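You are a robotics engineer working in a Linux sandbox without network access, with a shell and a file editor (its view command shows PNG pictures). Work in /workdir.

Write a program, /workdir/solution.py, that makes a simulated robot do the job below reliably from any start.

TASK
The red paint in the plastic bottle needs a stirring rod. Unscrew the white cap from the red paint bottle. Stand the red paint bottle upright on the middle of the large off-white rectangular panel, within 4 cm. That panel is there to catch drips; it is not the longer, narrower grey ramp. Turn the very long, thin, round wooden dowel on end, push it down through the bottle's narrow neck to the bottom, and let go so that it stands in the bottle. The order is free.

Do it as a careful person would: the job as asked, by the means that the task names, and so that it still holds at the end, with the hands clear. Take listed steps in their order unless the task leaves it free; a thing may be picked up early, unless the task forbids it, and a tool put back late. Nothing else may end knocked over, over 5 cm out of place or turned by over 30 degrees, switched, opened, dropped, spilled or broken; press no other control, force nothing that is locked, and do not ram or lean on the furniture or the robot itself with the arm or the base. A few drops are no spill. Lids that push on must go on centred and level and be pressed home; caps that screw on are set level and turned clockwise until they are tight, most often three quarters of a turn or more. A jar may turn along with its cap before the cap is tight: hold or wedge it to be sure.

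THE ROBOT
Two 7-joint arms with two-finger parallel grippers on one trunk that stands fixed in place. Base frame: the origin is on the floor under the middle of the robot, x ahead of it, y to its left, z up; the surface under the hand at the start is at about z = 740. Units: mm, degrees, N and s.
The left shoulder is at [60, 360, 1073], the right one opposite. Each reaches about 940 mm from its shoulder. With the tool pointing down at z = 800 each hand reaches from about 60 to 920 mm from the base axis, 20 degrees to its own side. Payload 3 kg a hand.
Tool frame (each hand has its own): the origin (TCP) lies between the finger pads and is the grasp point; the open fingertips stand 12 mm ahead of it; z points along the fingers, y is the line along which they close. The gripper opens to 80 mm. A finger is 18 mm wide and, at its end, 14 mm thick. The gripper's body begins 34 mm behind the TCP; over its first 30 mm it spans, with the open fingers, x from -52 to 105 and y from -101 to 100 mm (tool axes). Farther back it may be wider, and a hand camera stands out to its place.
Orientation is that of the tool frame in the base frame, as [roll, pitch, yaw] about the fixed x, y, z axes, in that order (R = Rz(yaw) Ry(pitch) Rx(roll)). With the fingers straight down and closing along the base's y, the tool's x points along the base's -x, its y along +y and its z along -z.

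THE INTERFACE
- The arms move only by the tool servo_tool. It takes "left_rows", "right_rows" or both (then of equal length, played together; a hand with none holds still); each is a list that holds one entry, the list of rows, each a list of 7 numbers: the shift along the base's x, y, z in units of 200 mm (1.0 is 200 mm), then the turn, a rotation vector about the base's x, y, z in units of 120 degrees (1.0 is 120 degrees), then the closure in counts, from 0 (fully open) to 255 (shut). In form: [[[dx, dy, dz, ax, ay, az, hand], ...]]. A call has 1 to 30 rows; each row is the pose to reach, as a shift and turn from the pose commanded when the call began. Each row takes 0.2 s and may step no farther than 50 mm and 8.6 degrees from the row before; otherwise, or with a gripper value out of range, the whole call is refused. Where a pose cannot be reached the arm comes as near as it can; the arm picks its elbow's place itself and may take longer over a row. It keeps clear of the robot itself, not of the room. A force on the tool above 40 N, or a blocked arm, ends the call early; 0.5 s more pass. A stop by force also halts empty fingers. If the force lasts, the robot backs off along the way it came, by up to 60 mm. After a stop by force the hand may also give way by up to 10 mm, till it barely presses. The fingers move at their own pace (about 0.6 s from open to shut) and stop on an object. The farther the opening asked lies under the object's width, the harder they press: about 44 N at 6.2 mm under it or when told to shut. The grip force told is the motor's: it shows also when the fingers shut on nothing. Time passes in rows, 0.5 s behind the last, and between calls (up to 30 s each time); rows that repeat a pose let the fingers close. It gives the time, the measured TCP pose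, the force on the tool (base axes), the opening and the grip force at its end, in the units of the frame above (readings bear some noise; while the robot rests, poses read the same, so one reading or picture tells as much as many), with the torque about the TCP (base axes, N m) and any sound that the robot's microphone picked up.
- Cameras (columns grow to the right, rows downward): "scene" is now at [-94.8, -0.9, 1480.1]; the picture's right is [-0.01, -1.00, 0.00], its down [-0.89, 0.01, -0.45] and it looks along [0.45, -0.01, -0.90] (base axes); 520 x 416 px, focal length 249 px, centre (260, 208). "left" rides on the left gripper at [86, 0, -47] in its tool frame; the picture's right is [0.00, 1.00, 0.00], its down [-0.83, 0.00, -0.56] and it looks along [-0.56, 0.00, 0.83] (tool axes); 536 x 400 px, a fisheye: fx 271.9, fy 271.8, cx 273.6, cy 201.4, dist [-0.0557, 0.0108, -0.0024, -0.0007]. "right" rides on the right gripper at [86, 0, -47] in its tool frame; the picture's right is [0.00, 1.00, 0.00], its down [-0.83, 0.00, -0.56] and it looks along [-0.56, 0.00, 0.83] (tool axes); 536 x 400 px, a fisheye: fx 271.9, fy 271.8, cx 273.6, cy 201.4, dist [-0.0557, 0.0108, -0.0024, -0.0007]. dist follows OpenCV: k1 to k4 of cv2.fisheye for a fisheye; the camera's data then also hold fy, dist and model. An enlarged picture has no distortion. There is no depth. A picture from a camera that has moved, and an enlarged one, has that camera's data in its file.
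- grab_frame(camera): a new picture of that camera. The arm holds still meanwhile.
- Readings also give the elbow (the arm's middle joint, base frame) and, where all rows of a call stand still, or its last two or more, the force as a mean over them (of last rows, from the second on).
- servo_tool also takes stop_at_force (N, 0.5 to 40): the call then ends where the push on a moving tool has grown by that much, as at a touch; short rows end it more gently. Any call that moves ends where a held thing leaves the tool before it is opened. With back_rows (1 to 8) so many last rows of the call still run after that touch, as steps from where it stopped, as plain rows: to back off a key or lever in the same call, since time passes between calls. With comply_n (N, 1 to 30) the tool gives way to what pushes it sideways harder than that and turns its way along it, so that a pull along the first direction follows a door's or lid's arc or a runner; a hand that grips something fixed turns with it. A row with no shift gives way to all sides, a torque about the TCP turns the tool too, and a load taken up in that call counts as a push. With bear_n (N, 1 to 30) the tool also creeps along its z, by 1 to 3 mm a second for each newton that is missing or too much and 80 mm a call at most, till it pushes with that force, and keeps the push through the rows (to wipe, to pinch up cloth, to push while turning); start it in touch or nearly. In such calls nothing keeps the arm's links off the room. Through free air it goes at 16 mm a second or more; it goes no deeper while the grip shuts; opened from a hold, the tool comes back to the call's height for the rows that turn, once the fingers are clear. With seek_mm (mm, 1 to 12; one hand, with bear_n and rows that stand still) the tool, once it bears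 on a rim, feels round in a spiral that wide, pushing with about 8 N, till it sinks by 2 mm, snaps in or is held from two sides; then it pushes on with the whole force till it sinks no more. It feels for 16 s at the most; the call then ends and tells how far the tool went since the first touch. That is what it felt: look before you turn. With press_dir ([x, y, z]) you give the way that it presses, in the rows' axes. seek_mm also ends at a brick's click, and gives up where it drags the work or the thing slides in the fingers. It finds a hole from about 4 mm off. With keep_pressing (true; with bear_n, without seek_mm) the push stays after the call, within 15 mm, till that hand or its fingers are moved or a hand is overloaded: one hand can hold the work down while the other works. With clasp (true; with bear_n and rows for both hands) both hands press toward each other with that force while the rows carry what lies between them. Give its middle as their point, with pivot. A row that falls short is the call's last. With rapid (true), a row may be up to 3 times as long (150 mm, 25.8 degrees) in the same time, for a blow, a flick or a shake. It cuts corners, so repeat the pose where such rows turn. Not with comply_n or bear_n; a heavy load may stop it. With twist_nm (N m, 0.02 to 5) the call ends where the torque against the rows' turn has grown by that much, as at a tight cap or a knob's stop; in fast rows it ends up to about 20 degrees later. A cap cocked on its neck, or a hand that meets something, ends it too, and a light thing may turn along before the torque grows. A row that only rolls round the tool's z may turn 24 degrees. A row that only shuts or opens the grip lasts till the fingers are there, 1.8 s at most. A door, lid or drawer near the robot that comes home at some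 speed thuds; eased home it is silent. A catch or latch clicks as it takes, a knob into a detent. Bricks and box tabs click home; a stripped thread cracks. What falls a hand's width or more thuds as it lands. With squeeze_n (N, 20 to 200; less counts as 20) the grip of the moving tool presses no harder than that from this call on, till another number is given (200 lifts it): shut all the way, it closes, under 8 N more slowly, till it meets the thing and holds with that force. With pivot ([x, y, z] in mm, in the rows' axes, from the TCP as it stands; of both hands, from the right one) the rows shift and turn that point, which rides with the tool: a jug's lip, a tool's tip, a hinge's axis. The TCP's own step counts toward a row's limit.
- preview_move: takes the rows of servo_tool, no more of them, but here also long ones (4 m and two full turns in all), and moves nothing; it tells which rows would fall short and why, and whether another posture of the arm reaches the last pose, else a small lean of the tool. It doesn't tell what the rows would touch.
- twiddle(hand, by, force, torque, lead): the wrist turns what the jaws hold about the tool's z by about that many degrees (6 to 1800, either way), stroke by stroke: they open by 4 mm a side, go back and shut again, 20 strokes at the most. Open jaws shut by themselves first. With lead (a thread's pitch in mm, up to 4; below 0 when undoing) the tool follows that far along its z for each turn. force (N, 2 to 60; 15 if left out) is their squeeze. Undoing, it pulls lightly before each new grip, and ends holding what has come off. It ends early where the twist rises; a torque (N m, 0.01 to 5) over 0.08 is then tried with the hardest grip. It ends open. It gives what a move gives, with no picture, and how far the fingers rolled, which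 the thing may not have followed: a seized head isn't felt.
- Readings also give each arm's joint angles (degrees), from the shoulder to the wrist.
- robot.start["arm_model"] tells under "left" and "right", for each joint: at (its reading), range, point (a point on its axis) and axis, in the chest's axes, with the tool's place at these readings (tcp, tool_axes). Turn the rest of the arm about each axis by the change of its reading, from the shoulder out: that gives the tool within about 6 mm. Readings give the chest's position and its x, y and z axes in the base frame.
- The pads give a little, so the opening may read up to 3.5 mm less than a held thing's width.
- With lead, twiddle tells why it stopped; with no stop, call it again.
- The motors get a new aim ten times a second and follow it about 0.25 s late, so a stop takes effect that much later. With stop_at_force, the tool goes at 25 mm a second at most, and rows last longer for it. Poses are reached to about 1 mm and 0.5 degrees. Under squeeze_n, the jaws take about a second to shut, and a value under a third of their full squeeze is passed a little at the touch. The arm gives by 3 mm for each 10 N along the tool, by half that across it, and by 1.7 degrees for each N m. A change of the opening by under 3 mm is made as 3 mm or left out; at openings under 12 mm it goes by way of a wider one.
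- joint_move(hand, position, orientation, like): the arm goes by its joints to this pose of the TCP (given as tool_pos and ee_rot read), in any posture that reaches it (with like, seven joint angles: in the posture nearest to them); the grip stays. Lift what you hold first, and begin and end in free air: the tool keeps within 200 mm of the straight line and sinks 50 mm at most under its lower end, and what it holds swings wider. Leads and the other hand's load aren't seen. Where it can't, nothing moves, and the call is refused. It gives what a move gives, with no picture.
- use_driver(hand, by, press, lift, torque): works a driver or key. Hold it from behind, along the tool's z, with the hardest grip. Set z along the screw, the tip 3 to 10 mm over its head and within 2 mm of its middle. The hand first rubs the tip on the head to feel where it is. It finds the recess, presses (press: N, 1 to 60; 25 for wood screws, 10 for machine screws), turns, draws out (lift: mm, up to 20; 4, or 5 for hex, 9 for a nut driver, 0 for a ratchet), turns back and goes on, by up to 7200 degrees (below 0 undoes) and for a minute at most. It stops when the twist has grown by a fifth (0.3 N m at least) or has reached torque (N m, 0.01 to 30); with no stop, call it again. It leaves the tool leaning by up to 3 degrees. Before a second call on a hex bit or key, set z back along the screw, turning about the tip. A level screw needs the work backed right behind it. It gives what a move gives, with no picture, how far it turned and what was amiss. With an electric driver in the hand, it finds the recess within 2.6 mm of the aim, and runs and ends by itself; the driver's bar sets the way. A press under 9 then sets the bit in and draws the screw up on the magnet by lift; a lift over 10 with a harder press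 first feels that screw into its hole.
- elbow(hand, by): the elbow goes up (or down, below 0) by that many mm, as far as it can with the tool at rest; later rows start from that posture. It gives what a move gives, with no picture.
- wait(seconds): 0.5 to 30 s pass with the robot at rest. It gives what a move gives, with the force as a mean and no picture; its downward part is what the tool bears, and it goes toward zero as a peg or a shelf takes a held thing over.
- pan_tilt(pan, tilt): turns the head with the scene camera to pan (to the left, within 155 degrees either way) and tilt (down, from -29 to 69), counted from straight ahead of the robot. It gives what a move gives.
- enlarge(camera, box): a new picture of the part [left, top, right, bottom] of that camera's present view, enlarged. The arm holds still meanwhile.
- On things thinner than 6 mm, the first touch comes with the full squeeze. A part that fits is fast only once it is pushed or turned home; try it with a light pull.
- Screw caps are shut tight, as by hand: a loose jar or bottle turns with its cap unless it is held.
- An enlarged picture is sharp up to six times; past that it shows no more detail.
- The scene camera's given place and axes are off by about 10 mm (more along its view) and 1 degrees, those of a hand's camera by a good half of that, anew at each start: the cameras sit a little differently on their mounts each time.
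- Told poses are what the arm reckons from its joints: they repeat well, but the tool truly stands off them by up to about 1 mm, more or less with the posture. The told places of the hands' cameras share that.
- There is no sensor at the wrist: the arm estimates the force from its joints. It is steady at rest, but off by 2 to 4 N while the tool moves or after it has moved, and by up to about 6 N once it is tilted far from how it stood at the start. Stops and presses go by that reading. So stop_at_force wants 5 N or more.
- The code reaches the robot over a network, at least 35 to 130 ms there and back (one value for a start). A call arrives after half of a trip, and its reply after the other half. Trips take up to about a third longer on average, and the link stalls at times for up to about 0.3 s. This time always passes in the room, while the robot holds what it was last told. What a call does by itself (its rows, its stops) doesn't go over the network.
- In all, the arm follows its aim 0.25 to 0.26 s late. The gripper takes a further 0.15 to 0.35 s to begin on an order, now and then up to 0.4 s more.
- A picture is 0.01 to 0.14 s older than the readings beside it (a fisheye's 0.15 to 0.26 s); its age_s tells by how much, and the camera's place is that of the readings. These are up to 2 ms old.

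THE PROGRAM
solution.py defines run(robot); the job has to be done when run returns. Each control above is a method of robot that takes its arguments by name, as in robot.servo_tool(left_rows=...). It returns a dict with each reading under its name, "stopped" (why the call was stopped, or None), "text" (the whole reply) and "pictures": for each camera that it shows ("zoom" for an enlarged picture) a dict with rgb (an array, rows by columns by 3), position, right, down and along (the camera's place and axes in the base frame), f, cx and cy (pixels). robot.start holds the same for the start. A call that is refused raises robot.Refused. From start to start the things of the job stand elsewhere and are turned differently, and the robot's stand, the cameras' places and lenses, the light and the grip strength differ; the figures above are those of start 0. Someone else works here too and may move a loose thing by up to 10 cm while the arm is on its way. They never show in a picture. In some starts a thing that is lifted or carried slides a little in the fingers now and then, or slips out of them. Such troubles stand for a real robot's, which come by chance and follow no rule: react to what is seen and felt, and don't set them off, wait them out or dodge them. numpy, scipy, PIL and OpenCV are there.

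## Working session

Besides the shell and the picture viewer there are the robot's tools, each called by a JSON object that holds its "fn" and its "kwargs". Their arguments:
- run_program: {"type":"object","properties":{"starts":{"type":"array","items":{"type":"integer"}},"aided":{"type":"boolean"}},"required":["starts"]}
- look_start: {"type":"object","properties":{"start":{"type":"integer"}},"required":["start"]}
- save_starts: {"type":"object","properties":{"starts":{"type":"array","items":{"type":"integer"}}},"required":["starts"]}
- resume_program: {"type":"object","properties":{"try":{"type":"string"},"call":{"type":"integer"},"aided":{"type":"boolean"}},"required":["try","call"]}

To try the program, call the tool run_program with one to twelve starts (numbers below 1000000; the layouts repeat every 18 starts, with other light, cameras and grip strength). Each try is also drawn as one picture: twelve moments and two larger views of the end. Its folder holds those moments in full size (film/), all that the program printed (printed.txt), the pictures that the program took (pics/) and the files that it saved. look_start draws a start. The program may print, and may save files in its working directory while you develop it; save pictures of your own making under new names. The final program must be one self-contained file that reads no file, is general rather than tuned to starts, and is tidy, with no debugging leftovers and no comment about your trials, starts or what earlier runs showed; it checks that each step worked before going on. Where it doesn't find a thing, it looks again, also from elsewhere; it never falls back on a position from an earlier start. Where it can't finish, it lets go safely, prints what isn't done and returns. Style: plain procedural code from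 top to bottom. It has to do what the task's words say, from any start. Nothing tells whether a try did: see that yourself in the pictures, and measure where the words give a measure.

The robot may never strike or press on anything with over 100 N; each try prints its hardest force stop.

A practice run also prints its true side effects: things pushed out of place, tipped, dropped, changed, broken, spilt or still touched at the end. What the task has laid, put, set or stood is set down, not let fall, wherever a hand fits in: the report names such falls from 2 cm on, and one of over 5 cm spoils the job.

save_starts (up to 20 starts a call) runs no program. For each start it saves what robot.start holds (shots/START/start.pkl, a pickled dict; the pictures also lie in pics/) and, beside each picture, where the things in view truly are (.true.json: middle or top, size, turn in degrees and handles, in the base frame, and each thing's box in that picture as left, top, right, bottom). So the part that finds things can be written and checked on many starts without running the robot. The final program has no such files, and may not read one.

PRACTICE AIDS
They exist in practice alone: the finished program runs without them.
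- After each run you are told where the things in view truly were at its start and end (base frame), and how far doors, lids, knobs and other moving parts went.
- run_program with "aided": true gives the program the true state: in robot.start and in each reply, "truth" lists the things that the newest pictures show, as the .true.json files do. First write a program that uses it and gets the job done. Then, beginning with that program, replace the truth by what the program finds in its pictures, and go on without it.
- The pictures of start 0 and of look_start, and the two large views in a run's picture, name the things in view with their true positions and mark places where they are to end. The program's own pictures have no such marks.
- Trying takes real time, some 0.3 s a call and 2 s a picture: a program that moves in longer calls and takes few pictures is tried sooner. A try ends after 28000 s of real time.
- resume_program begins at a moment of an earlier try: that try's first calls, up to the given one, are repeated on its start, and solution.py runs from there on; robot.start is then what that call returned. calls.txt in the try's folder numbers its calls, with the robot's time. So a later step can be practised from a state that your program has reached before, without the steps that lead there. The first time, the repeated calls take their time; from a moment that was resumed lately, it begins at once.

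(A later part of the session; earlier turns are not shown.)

```bash
cd /workdir && sed -n 560,1070p solution.py
```

```text
                return found, pic
        go_high(job, hand, PARKED[hand])
    raise Setback(f"the {what} is not to be seen")


def look_from_head(job, target, reach):
    """An enlarged picture of the head's camera that shows reach mm around the target."""
    camera = job.robot.start["pictures"]["scene"]
    sight = target - camera["position"]
    job.robot.pan_tilt(pan=float(np.degrees(np.arctan2(sight[1], sight[0]))),
                       tilt=float(np.degrees(np.arctan2(-sight[2], np.hypot(*sight[:2])))))
    half = camera["f"] * reach / np.linalg.norm(sight)
    box = [camera["cx"] - 1.25 * half, camera["cy"] - half, camera["cx"] + 1.25 * half, camera["cy"] + half]
    reply = job.robot.enlarge(camera="scene", box=[int(round(edge)) for edge in box])
    return add_colours(dict(reply["pictures"]["zoom"]), job.tables["scene"])


def draw_arm(job, hand, pic, image):
    """Marks in image the pixels that this hand and its forearm may cover."""
    def corners(box):
        return np.array(np.meshgrid(box[:2], box[2:4], box[4:])).reshape(3, -1).T

    for box in HAND_BOXES:
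        fill_hull(image, project(pic, position(job, hand) + orientation(job, hand).apply(corners(box))), 1)
    wrist = position(job, hand) + orientation(job, hand).apply([30, 0, -230])
    around = corners((-85, 85) * 3)
    fill_hull(image, project(pic, np.r_[wrist + around, job.reading[hand + "_elbow"] + around]), 1)
    return image


# ---------------------------------------------------------------- the bench

def find_closed_bottle(pic):
    return find_bottle(pic, CLOSED_BOTTLE)


def off_panel(job, place):
    """How far this place lies outside the panel; below 0 on it."""
    middle, heading = job.panel
    return beyond_panel(*(place[:2] - middle), heading)


def floor_at(job, place):
    """The height that a thing stands on at this place."""
    return BENCH + PANEL_THICKNESS * (off_panel(job, place) < 0)


def survey(job):
    """Finds the three things and chooses the spot where the bottle is to be opened."""
    views, bottles = [], []
    for hand in ("left", "right"):
        go_high(job, hand, VIEWS[hand][0])
        pic = look(job, hand)
        base = find_closed_bottle(pic)
        bottles += [] if base is None else [(distance(base, pic["position"]), base)]
        views.append((pic, 0 if base is None else draw_bottle(pic, base, CLOSED_BOTTLE, margin=7)))
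    (left, _), (right, _) = views
    job.panel = (find_whole_panel(left) or find_whole_panel(right)
                 or search(job, ("left", "right"), find_whole_panel, "panel")[0])
    job.dowel = job.dowel_home = find_dowel(right) or search(job, ("right", "left"), find_dowel, "dowel")[0]
    job.bottle = (min(bottles, key=lambda seen: seen[0])[1] if bottles
                  else search(job, ("right", "left"), find_closed_bottle, "bottle")[0])
    job.maps = map_bench(views, job.dowel, [(job.panel[0], 120)])
    job.spot = choose_place(job.maps, SHARED, (480, 40), BOTTLE_ROOM)


# ---------------------------------------------------------------- moving the bottle

def measure_camera(job, hand, base):
    """Sees the bottle from three headings, which parts the camera's error from the bottle's place."""
    arm = job.arms[hand]
    blocks, places = [], []
    for heading in CAP_HEADINGS[hand]:
        move(job, hand, base + HOVER * UP, heading)
        seen, match = fit_bottle(look(job, hand), base, CLOSED_BOTTLE, height=True)
        expect(match > 0.55, "the bottle is no longer under the hand")
        blocks.append(np.c_[np.eye(3)[:, :2], orientation(job, hand).as_matrix()])
        places.append(seen - base[2] * UP)
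    blocks, places = np.vstack(blocks), np.concatenate(places)
    solution = np.linalg.lstsq(blocks, places, rcond=None)[0]
    misfit = (blocks @ solution - places).reshape(3, 3)
    expect(abs(misfit[:, :2]).max() < 2 and abs(solution[2:]).max() < 25, "the bottle moved while it was measured")
    arm.camera_error = solution[2:]
    return point(solution, base[2])


def see_bottle(job, hand, shape, within):
    """Updates the place of the standing bottle from close by; it has to be about where it was."""
    base, match = fit_bottle(look(job, hand), job.bottle, shape)
    moved = distance(base, job.bottle)
    if match > 0.5:
        job.bottle = base
    expect(match > 0.5 and moved < within, "the bottle is not where it was")


def hover_over_cap(job, hand):
    """Brings the open hand over the cap from above, and measures where the bottle stands."""
    arm = job.arms[hand]
    grip(job, hand, 80)
    heading = CAP_HEADINGS[hand][0 if arm.camera_error is None else -1]
    move(job, hand, point(arm.position, max(arm.position[2], 1000)))
    move(job, hand, point(job.bottle, 1000), heading, 90)
    base = find_closed_bottle(look(job, hand))
    if base is None:
        job.bottle = search(job, (hand,), find_closed_bottle, "bottle")[0]
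        raise Setback("the bottle has been moved")
    job.bottle = point(base, floor_at(job, base))
    if arm.camera_error is None:
        job.bottle = measure_camera(job, hand, job.bottle)
    else:
        move(job, hand, job.bottle + HOVER * UP)
        see_bottle(job, hand, CLOSED_BOTTLE, 15)


def set_down(job, hand):
    """Lowers the held bottle till it stands, and lets go of it."""
    floor = floor_at(job, job.bottle)
    above = touch_down(job, hand, job.arms[hand].rest - BENCH + floor)
    job.bottle = point(job.bottle, floor)
    expect(abs(above) < 5, "the bottle does not stand where it should")
    release(job, hand)


def carry(job, hand, shape, target):
    """Takes the held bottle slowly and low to above the target, watching it in the fingers after each stride.

    The strides are short where it could catch on the panel's edge. Where it has slid and there is level ground
    under it, it is set down and gripped anew."""
    arm = job.arms[hand]
    height, radius, what = (CAP_GRIP, CAP_RADIUS, "cap") if arm.dip > 45 else (BODY_GRIP, BODY_RADIUS, "bottle")
    edge_from, edge_to = -15, BODY_RADIUS + 12
    for _ in range(70):
        way, outside = target[:2] - job.bottle[:2], off_panel(job, job.bottle)
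        if np.linalg.norm(way) < 4:
            return
        over_edge = edge_from < outside < edge_to and job.bottle[2] > BENCH + 3
        if arm.position[2] - job.bottle[2] > height + 7 and not over_edge:
            set_down(job, hand)
            see_bottle(job, hand, shape, 15)
            move(job, hand, job.bottle + height * UP, speed=8)
            grasp(job, hand, radius, BENCH + height, what)
            continue
        stride = 60 if outside < edge_from else np.clip(outside - edge_to, 12, 60)
        way *= 0 if job.bottle[2] < CARRY_HEIGHT - 6 else min(1, stride / np.linalg.norm(way))
        hold = job.bottle - arm.position
        job.bottle = point(job.bottle[:2] + way, CARRY_HEIGHT)
        move(job, hand, job.bottle - hold, speed=7)
        base, match = fit_bottle(look(job, hand), job.bottle, shape, height=True)
        expect(match > 0.45 and holds(job, hand), "the bottle slipped out of the fingers")
        job.bottle, arm.rest = base, BENCH + arm.position[2] - base[2]
    raise Setback("the bottle keeps sliding in the fingers")


def bring_bottle(job):
    """Carries the bottle by its cap to the spot, with the right hand if that reaches it.

    Ends with the right hand open over the cap."""
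    hand, other = ("right", "left") if distance(job.bottle, RIGHT_SHOULDER) < RIGHT_REACH else ("left", "right")
    go_high(job, other, PARKED[other])
    hover_over_cap(job, hand)
    if distance(job.bottle, job.spot) > 12:
        move(job, hand, job.bottle + HOVER * UP)
        move(job, hand, job.bottle + CAP_GRIP * UP, speed=14)
        see_bottle(job, hand, CLOSED_BOTTLE, 4)
        grasp(job, hand, CAP_RADIUS, BENCH + CAP_GRIP, "cap")
        carry(job, hand, CLOSED_BOTTLE, job.spot)
        set_down(job, hand)
        grip(job, hand, 80)
        withdraw(job, hand)
    if hand == "left":
        go_high(job, hand, PARKED[hand])
        hover_over_cap(job, "right")
    else:
        see_bottle(job, hand, CLOSED_BOTTLE, 15)
    expect(distance(job.bottle, job.spot) < 20, "the bottle is not at the spot")


def take_by_body(job, eye, shape, height):
    """The left hand comes in level from the left and shuts on the bottle; eye is the hand that watches."""
    grip(job, "left", 80)
    move(job, "left", point(job.bottle + (0, 200, 0), 1080), 270, 55)
    move(job, "left", job.bottle + (0, 130, 160), 270, 0)
    move(job, "left", job.bottle + (0, 70, height + 12), speed=30)
    see_bottle(job, eye, shape, 12)
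    move(job, "left", job.bottle + (0, 50, height + 10), speed=15)
    move(job, "left", job.bottle + (0, 0, height + 10), speed=12)
    move(job, "left", job.bottle + height * UP, speed=8)
    grasp(job, "left", BODY_RADIUS, BENCH + height, "bottle")
    see_bottle(job, eye, shape, 5)


def hold_bottle(job):
    bring_bottle(job)
    take_by_body(job, "right", CLOSED_BOTTLE, LOW_GRIP)


# ---------------------------------------------------------------- the cap

def neck_shows(job):
    """Whether the left camera sees the bare neck. The bottle's known place then tells that camera's error."""
    arm = job.arms["left"]
    base, match = fit_bottle(look(job, "left"), job.bottle, OPEN_BOTTLE, height=True)
    shows = match > 0.72 and np.linalg.norm(base - job.bottle) < 29
    if shows:
        known = 0 if arm.camera_error is None else arm.camera_error
        arm.camera_error = known + orientation(job, "left").inv().apply(base - job.bottle)
    return shows


def unscrew_cap(job):
    """Turns the cap anticlockwise stroke by stroke, till it follows a light pull, and lifts it off."""
    move(job, "right", job.bottle + HOVER * UP, 235, 90)
    grip(job, "right", 60)
    place = job.bottle + TWIST_GRIP * UP
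    for _ in range(14):
        move(job, "right", place, 235, speed=12)
        grasp(job, "right", CAP_RADIUS, None, "cap")
        place, job.cap_turned = place + 0.8 * UP, True
        move(job, "right", place, 305)
        before = position(job, "right")[2]
        move(job, "right", place + 5 * UP, speed=3)
        if position(job, "right")[2] - before > 3.4:
            move(job, "right", place + 38 * UP, speed=8)
            expect(holds(job, "right"), "the cap slipped out of the fingers")
            return
        move(job, "right", place)
        grip(job, "right", 42)
    raise Setback("the cap does not come off")


def cap_stands(job):
    """Whether the cap reaches down to the bench on the side of the right camera."""
    pic = look(job, "right")
    across = point(job.cap, BENCH) + [[(aside, -6, 0) for aside in range(-30, 31)]]
    value = sample(pic, pic["smooth"], across).mean(2)
    return np.count_nonzero(value > 2 * np.percentile(value, 20)) > 14


def put_cap_down(job):
    """Stands the cap on the bench. If it clings to a finger, its way leads back to the neck, which strips it off."""
    arm = job.arms["right"]
    x, y = job.bottle[:2]
    job.cap = choose_place(job.maps, (x - 120, x + 120, y - 200, y - 104), (x - 20, y - 110), CAP_ROOM)
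    over_neck, over_bench = (arm.position, arm.heading, 90), (point(job.cap, arm.position[2]), 270, 90)
    move(job, "right", *over_bench, speed=30)
    arm.rest = BENCH + TWIST_GRIP - CAP_RIM
    move(job, "right", point(job.cap, arm.rest + 22), speed=30)
    touch_down(job, "right", arm.rest)
    release(job, "right")
    move(job, "right", arm.position + 16 * UP, speed=8)
    if not cap_stands(job):
        move(job, "right", arm.position - 15 * UP, speed=4, guard=10)
        grasp(job, "right", CAP_RADIUS, job.bottle[2] + TWIST_GRIP + 3, "cap")
        arm.way_back = [over_neck, over_bench]
        raise Setback("the cap clings to a finger")
    withdraw(job, "right")


def remove_cap(job):
    if not (job.cap_turned and neck_shows(job)):
        unscrew_cap(job)
        put_cap_down(job)
        expect(neck_shows(job), "the cap is still on the bottle")


# ---------------------------------------------------------------- the dowel

def choose_dowel_grip(job, pic, ends, offsets):
    """Place, heading and offset from the dowel's middle of a grip with room for the hand.

    The hand heads for one of the given ends, which becomes the top."""
    low_things = [(job.panel[0], 120)] + ([] if job.cap is None else [(job.cap, 45)])
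    maps = map_bench([(pic, 0)], job.dowel, low_things)
    choices = []
    for end in ends:
        heading = 100 + (heading_of(end - np.mean(job.dowel, 0)) - 100) % 360
        if heading < 400:
            places = end - np.outer(DOWEL_LENGTH / 2 - offsets, toward(heading))
            spare = spare_room(maps, places, heading, PICK_ROOM)
            scores = np.minimum(spare, 10) - 0.2 * abs(offsets - 50) - 0.02 * heading
            best = scores.argmax()
            choices.append((scores[best], places[best], heading, offsets[best]))
    score, *choice = max(choices, key=lambda choice: choice[0])
    expect(score > -55, "there is no room for the hand at the dowel")
    return choice


def see_dowel(job, place, heading, within):
    """A close look at the dowel, which has to pass within so many mm of this place.

    Returns the nearest place on it, its heading, and how far it shows from there toward that heading."""
    lines = wooden_lines(look(job, "right"), 60)
    for a, b in sorted(lines, key=lambda line: -distance(*line)):
        turn = (heading_of(a - b) - heading + 90) % 180 - 90
        along = toward(heading + turn)
        nearest = a + ((place - a) @ along) * along
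        first, last = sorted(np.array([a - place, b - place]) @ along)
        if abs(turn) < 14 and distance(nearest, place) < within and first < 80 and last > -80:
            return nearest, heading + turn, last
    raise Setback("the dowel is not where it was")


def pinch_dowel(job, place, heading, offset):
    """Pinches the dowel with the fingertips just clear of the bench, and lifts it a little."""
    rest = BENCH + FINGERTIP
    grip(job, "right", 30)
    move(job, "right", point(place, 1020), heading)
    move(job, "right", point(place, 880))
    place, heading, reach = see_dowel(job, place, heading, 25)
    shift = reach + offset - DOWEL_LENGTH / 2
    expect(abs(shift) < 30, "the dowel is not where it was")
    place = place + shift * toward(heading)
    move(job, "right", point(place, rest + 14), heading, speed=25)
    place, heading, _ = see_dowel(job, place, heading, 8)
    move(job, "right", point(place, rest + 9), heading, speed=10)
    expect(touch_down(job, "right", rest, lowest=1.0) < 3, "the fingers do not get down to the dowel")
    see_dowel(job, place, heading, 7)
    grasp(job, "right", DOWEL_RADIUS, rest, "dowel")
    move(job, "right", point(place, rest + 28), speed=8)
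    go_on_with_dowel(job, point(place, 930), heading, 90)


def look_for_dowel(job):
    grip(job, "right", 80)
    job.dowel, pic = search(job, ("right",), find_dowel, "dowel", np.mean(job.dowel, 0) - (40, 0))
    return pic


def pick_dowel(job):
    """Takes the dowel a little off its middle. Returns the length below the grip.

    If it has come to lean on the bottle or the left hand, it is first taken by its lower end and laid back."""
    pic = look_for_dowel(job)
    x, y = (np.linspace(*job.dowel, 30) - job.bottle[:2]).T
    if np.any((abs(x) < 110) & (y > -BODY_RADIUS)):
        pinch_dowel(job, *choose_dowel_grip(job, pic, job.dowel[:1], np.array([115.0, 120.0])))
        job.dowel = right_end, left_end = job.dowel_home
        heading = heading_of(right_end - left_end)
        move(job, "right", point(right_end - 25 * toward(heading), 930), heading, speed=30)
        job.arms["right"].way_back = [(point(job.arms["right"].position, BENCH + 50), heading, 90)]
        let_go(job, "right")
        pic = look_for_dowel(job)
    place, heading, offset = choose_dowel_grip(job, pic, job.dowel, np.arange(20.0, 105.0, 5.0))
    pinch_dowel(job, place, heading, offset)
    return DOWEL_LENGTH / 2 + offset


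def go_on_with_dowel(job, target, heading, dip, speed=30):
    """Moves the hand with the dowel, and notes the way back."""
    arm = job.arms["right"]
    arm.way_back.append((arm.position, arm.heading, arm.dip))
    move(job, "right", target, heading, dip, speed=speed)
    expect(holds(job, "right"), "the dowel slipped out of the fingers")


def measure_tip(job, tip):
    """Hangs the dowel left and right of the neck, in the left camera's view.

    tip is where its lower end should be, from the hand; returns where it is."""
    eye, home = look(job, "left")["position"], job.arms["right"].position
    headings = heading_of(job.bottle - eye) + np.array([-31, 31])
    pics, hands = [], []
    for heading in headings:
        station = point(eye[:2] + 125 * toward(heading), job.bottle[2] + MOUTH - 18)
        move(job, "right", station - tip, speed=25)
        pics.append(look(job, "left"))
        hands.append(position(job, "right"))
        move(job, "right", home, speed=25)
    job.empty_neck = pics[-1]
    sights = [find_hanging_dowel(*view) for view in zip(pics, pics[::-1], headings)]
    expect(all(sights), "the dowel's lower end is not to be seen")
    (a, b), ((heading_a, slope_a), (heading_b, slope_b)) = eye - np.array(hands), sights
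    reach_a, reach_b = np.linalg.solve(np.c_[toward(heading_a), -toward(heading_b)], (b - a)[:2])
    return point(a[:2] + reach_a * toward(heading_a), min(a[2] + reach_a * slope_a, b[2] + reach_b * slope_b))


def insert_dowel(job):
    """Turns the dowel on end, pushes it down to the bottle's bottom and lets go."""
    arm = job.arms["right"]
    length = pick_dowel(job)
    pinch = np.array([0, FINGERTIP - DOWEL_RADIUS, 0])
    tip = pinch - length * UP
    mouth = job.bottle + MOUTH * UP
    beside = mouth + (0, -105, 20)
    go_on_with_dowel(job, point(beside, 980), 90, 75)
    go_on_with_dowel(job, beside - tip, 90, 0)

    tip = measure_tip(job, tip)
    dip = np.degrees(np.arctan2(tip[1] - pinch[1], -tip[2]))
    expect(abs(dip) < 25 and abs(tip[0]) < 15 and tip[2] < -150, "the dowel has shifted in the fingers")
    tip = (attitude(90, dip) * attitude(90, 0).inv()).apply(tip)
    go_on_with_dowel(job, beside - tip, 90, dip)
    go_on_with_dowel(job, mouth + 20 * UP - tip, 90, dip, speed=20)
    arm.way_back.append((arm.position, 90, dip))
    above = touch_down(job, "right", job.bottle[2] + 3.5 - tip[2])
    expect(-12 < above < 50 and holds(job, "right"), "the dowel did not reach the bottle's bottom")
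    release(job, "right")
    withdraw(job, "right")


def dowel_stands(job):
    """Whether the left camera sees the dowel rise out of the neck."""
    if job.empty_neck is None:
        return False
    pic = look(job, "left")
    eye = pic["position"]
    sight = find_hanging_dowel(pic, job.empty_neck, heading_of(job.bottle - eye))
    if sight is None:
        return False
    low = eye + distance(eye, job.bottle) * point(toward(sight[0]), sight[1])
    return distance(low, job.bottle) < 12 and abs(low[2] - job.bottle[2] - MOUTH) < 8


def stand_dowel(job):
    if not dowel_stands(job):
        insert_dowel(job)
        expect(dowel_stands(job), "the dowel does not stand in the bottle")


# ---------------------------------------------------------------- the panel

def see_panel_from_head(job):
    """The panel under or near the carried bottle, whose known place tells the head camera's error."""
    pic = look_from_head(job, point(job.bottle, BENCH + 30), 210)
    seen = find_bottle(pic, OPEN_BOTTLE, job.bottle)
    if seen is None:
        return None
    pic["position"] = pic["position"] + job.bottle - seen
    hidden = draw_arm(job, "left", pic, draw_bottle(pic, job.bottle, OPEN_BOTTLE, margin=5))
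    return find_panel(pic, hidden, 0.25)


def see_from_above(job):
    """Finds the panel and the open bottle anew, with the left hand high above them."""
    def find_both(pic):
        base = find_bottle(pic, OPEN_BOTTLE, point(job.bottle, floor_at(job, job.bottle)))
        if base is None:
            return None
        panel = find_panel(pic, draw_bottle(pic, base, OPEN_BOTTLE, margin=5), 0.5)
        return panel and (base, panel)

    above = (job.bottle[:2] + job.panel[0]) / 2 - (60, 0)
    (base, job.panel), _ = search(job, ("left",), find_both, "upright bottle with the panel", above)
    job.bottle = point(base, floor_at(job, base))


def place_bottle(job):
    """Stands the bottle on the panel's middle, and checks that from above."""
    if job.arms["left"].rest is None:
        see_from_above(job)
        take_by_body(job, "left", OPEN_BOTTLE, BODY_GRIP)
    for _ in range(3):
        carry(job, "left", OPEN_BOTTLE, job.panel[0])
        seen = see_panel_from_head(job)
        if seen is None or not 20 < distance(seen[0], job.panel[0]) < 140:
            break
        job.panel = seen
    set_down(job, "left")
    withdraw(job, "left")
    see_from_above(job)
    expect(distance(job.bottle, job.panel[0]) < 25, "the bottle is not on the panel's middle")


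# ---------------------------------------------------------------- the job

# What is to be done, how, which hands let go before another attempt, how many attempts there are,
# and whether the later steps need it.
STEPS = [("finding the things", survey, (), 2, True),
         ("taking hold of the bottle", hold_bottle, ("left", "right"), 6, True),
         ("taking off the cap", remove_cap, ("right",), 5, True),
         ("standing the dowel in the bottle", stand_dowel, ("right",), 6, False),
         ("standing the bottle on the panel", place_bottle, ("left",), 5, True)]


def free_hands(job, hands):
    for hand in hands:
        for _ in range(3):
            try:
                let_go(job, hand)
                break
            except (Setback, job.robot.Refused):
                continue


def attempt(job, step, hands, attempts):
    """Does a step, starting it afresh after a setback. Tells whether it worked in the end."""
    for _ in range(attempts):
        try:
            step(job)
            return True
        except (Setback, job.robot.Refused) as setback:
            print(f"Setback: {setback}.")
            free_hands(job, hands)
    return False


def run(robot):
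    job = start_job(robot)
    undone = [name for name, *_ in STEPS]
    for name, step, hands, attempts, needed in STEPS:
        if attempt(job, step, hands, attempts):
            undone.remove(name)
        elif needed:
            free_hands(job, ("right", "left"))
            break
    if undone:
        print(f"Not done: {', '.join(undone)}.")
    else:
        print("The open bottle stands on the panel with the dowel in it.")
```

View /workdir/runs/050_start611/film.png

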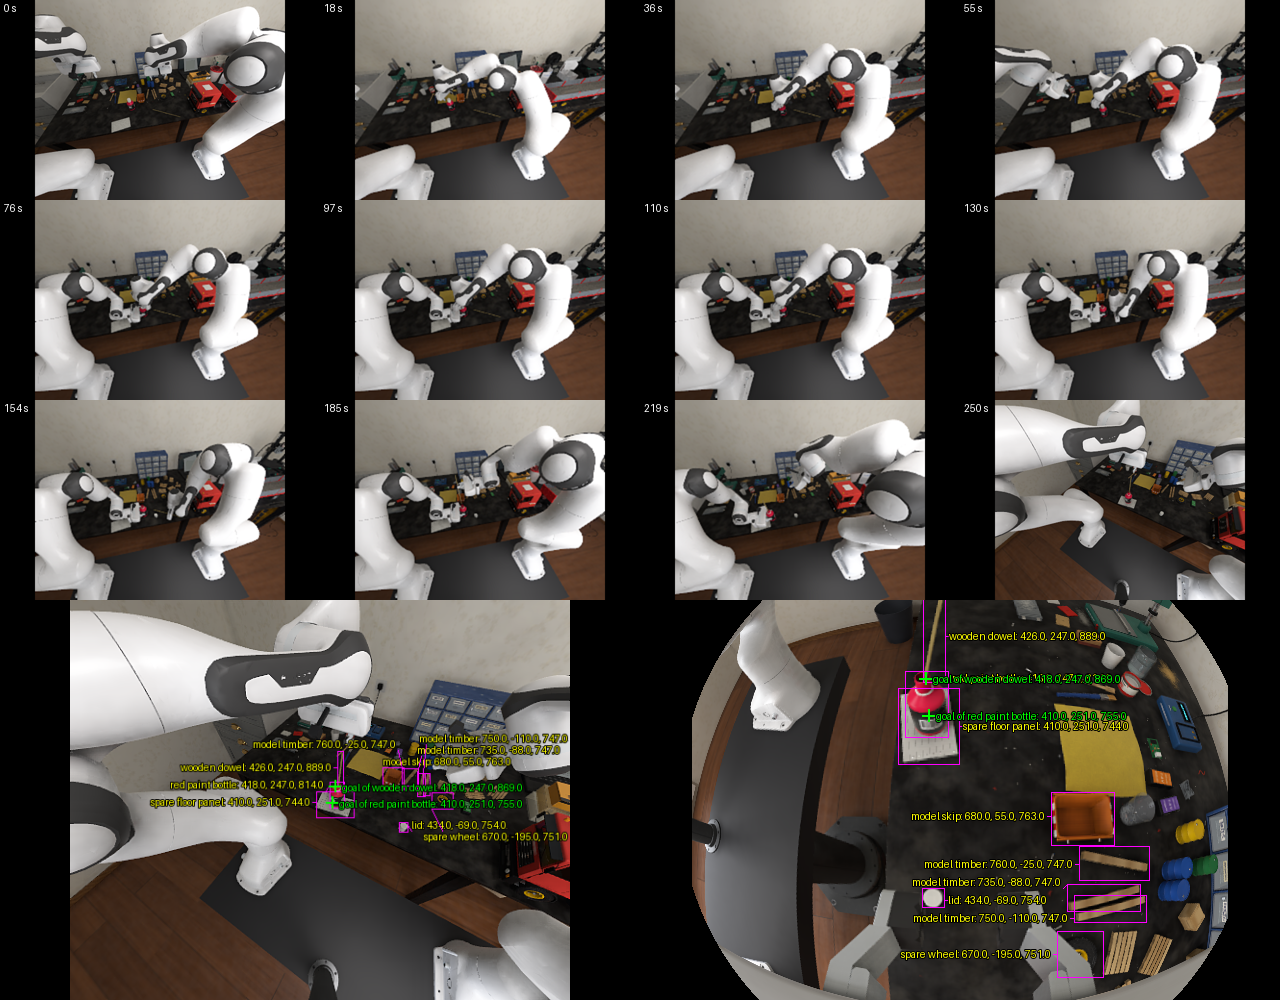

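```bash
cd /workdir && cat dev/sheet.py && ls runs/050_start611 runs/050_start604/pics | head -120
```

```text
import sys
from PIL import Image, ImageDraw
run,out,*names=sys.argv[1:]
W,H=536,400
im=Image.new('RGB',(W*3,H*((len(names)+2)//3)))
for i,n in enumerate(names):
    p=Image.open(f'runs/{run}/pics/{n}.png').convert('RGB'); ImageDraw.Draw(p).text((4,4),n,fill=(255,255,0))
    im.paste(p,((i%3)*W,(i//3)*H))
im.save(out)
runs/050_start604/pics:
000_left.json
000_left.png
000_right.json
000_right.png
000_scene.json
000_scene.png
002_left.json
002_left.png
004_right.json
004_right.png
008_right.json
008_right.png
010_right.json
010_right.png
013_right.json
013_right.png
015_right.json
015_right.png
019_right.json
019_right.png
022_right.json
022_right.png
025_right.json
025_right.png
027_right.json
027_right.png
038_right.json
038_right.png
043_right.json
043_right.png
049_right.json
049_right.png
093_right.json
093_right.png
095_left.json
095_left.png
100_right.json
100_right.png
105_right.json
105_right.png
108_right.json
108_right.png
116_right.json
116_right.png
121_right.json
121_right.png
123_right.json
123_right.png
129_right.json
129_right.png
137_left.json
137_left.png
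140_left.json
140_left.png
143_left.json
143_left.png
158_left.json
158_left.png
160_left.json
160_left.png
163_left.json
163_left.png
165_left.json
165_left.png
167_left.json
167_left.png
169_left.json
169_left.png
171_left.json
171_left.png
173_left.json
173_left.png
175_left.json
175_left.png
178_left.json
178_left.png
180_left.json
180_left.png
182_left.json
182_left.png
184_left.json
184_left.png
186_left.json
186_left.png
188_zoom.json
188_zoom.png
199_left.json
199_left.png

runs/050_start611:
calls.txt
film
film.png
pics
printed.txt
solution.py
```

```bash
cd /workdir && python3 dev/sheet.py 050_start607 /tmp/a.png 072_right 116_right 130_left 150_right 152_left 157_right && python3 dev/sheet.py 050_start604 /tmp/b.png 100_right 105_right 108_right 116_right 121_right 123_right && sed -n 108,153p runs/050_start607/calls.txt | cut -c1-150
```

```text
108 185.8 s servo_tool
109 187.5 s servo_tool
110 191.2 s servo_tool
111 192.4 s servo_tool
112 194.4 s servo_tool
113 196.6 s servo_tool
114 198.7 s servo_tool
115 200.3 s servo_tool
116 202.1 s servo_tool
117 205.9 s servo_tool
118 208.0 s servo_tool
119 209.4 s servo_tool
120 210.5 s servo_tool
121 211.9 s servo_tool
122 212.0 s grab_frame
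123 214.3 s servo_tool
124 214.4 s grab_frame
125 216.0 s servo_tool
126 217.9 s servo_tool
127 222.3 s servo_tool
128 222.4 s grab_frame
129 224.2 s servo_tool
130 227.4 s servo_tool
131 229.1 s servo_tool
132 229.2 s grab_frame
133 231.6 s servo_tool
134 231.7 s grab_frame
135 232.9 s servo_tool
136 233.7 s servo_tool
137 235.5 s servo_tool
138 236.8 s servo_tool
139 236.9 s grab_frame
140 238.2 s servo_tool
141 240.1 s servo_tool
142 242.3 s servo_tool
143 246.1 s servo_tool
144 250.1 s servo_tool
145 254.0 s servo_tool
146 254.1 s grab_frame
147 256.0 s servo_tool
148 256.1 s grab_frame
149 258.0 s servo_tool
150 259.8 s servo_tool
151 259.9 s grab_frame
152 261.8 s servo_tool
153 262.8 s servo_tool
```

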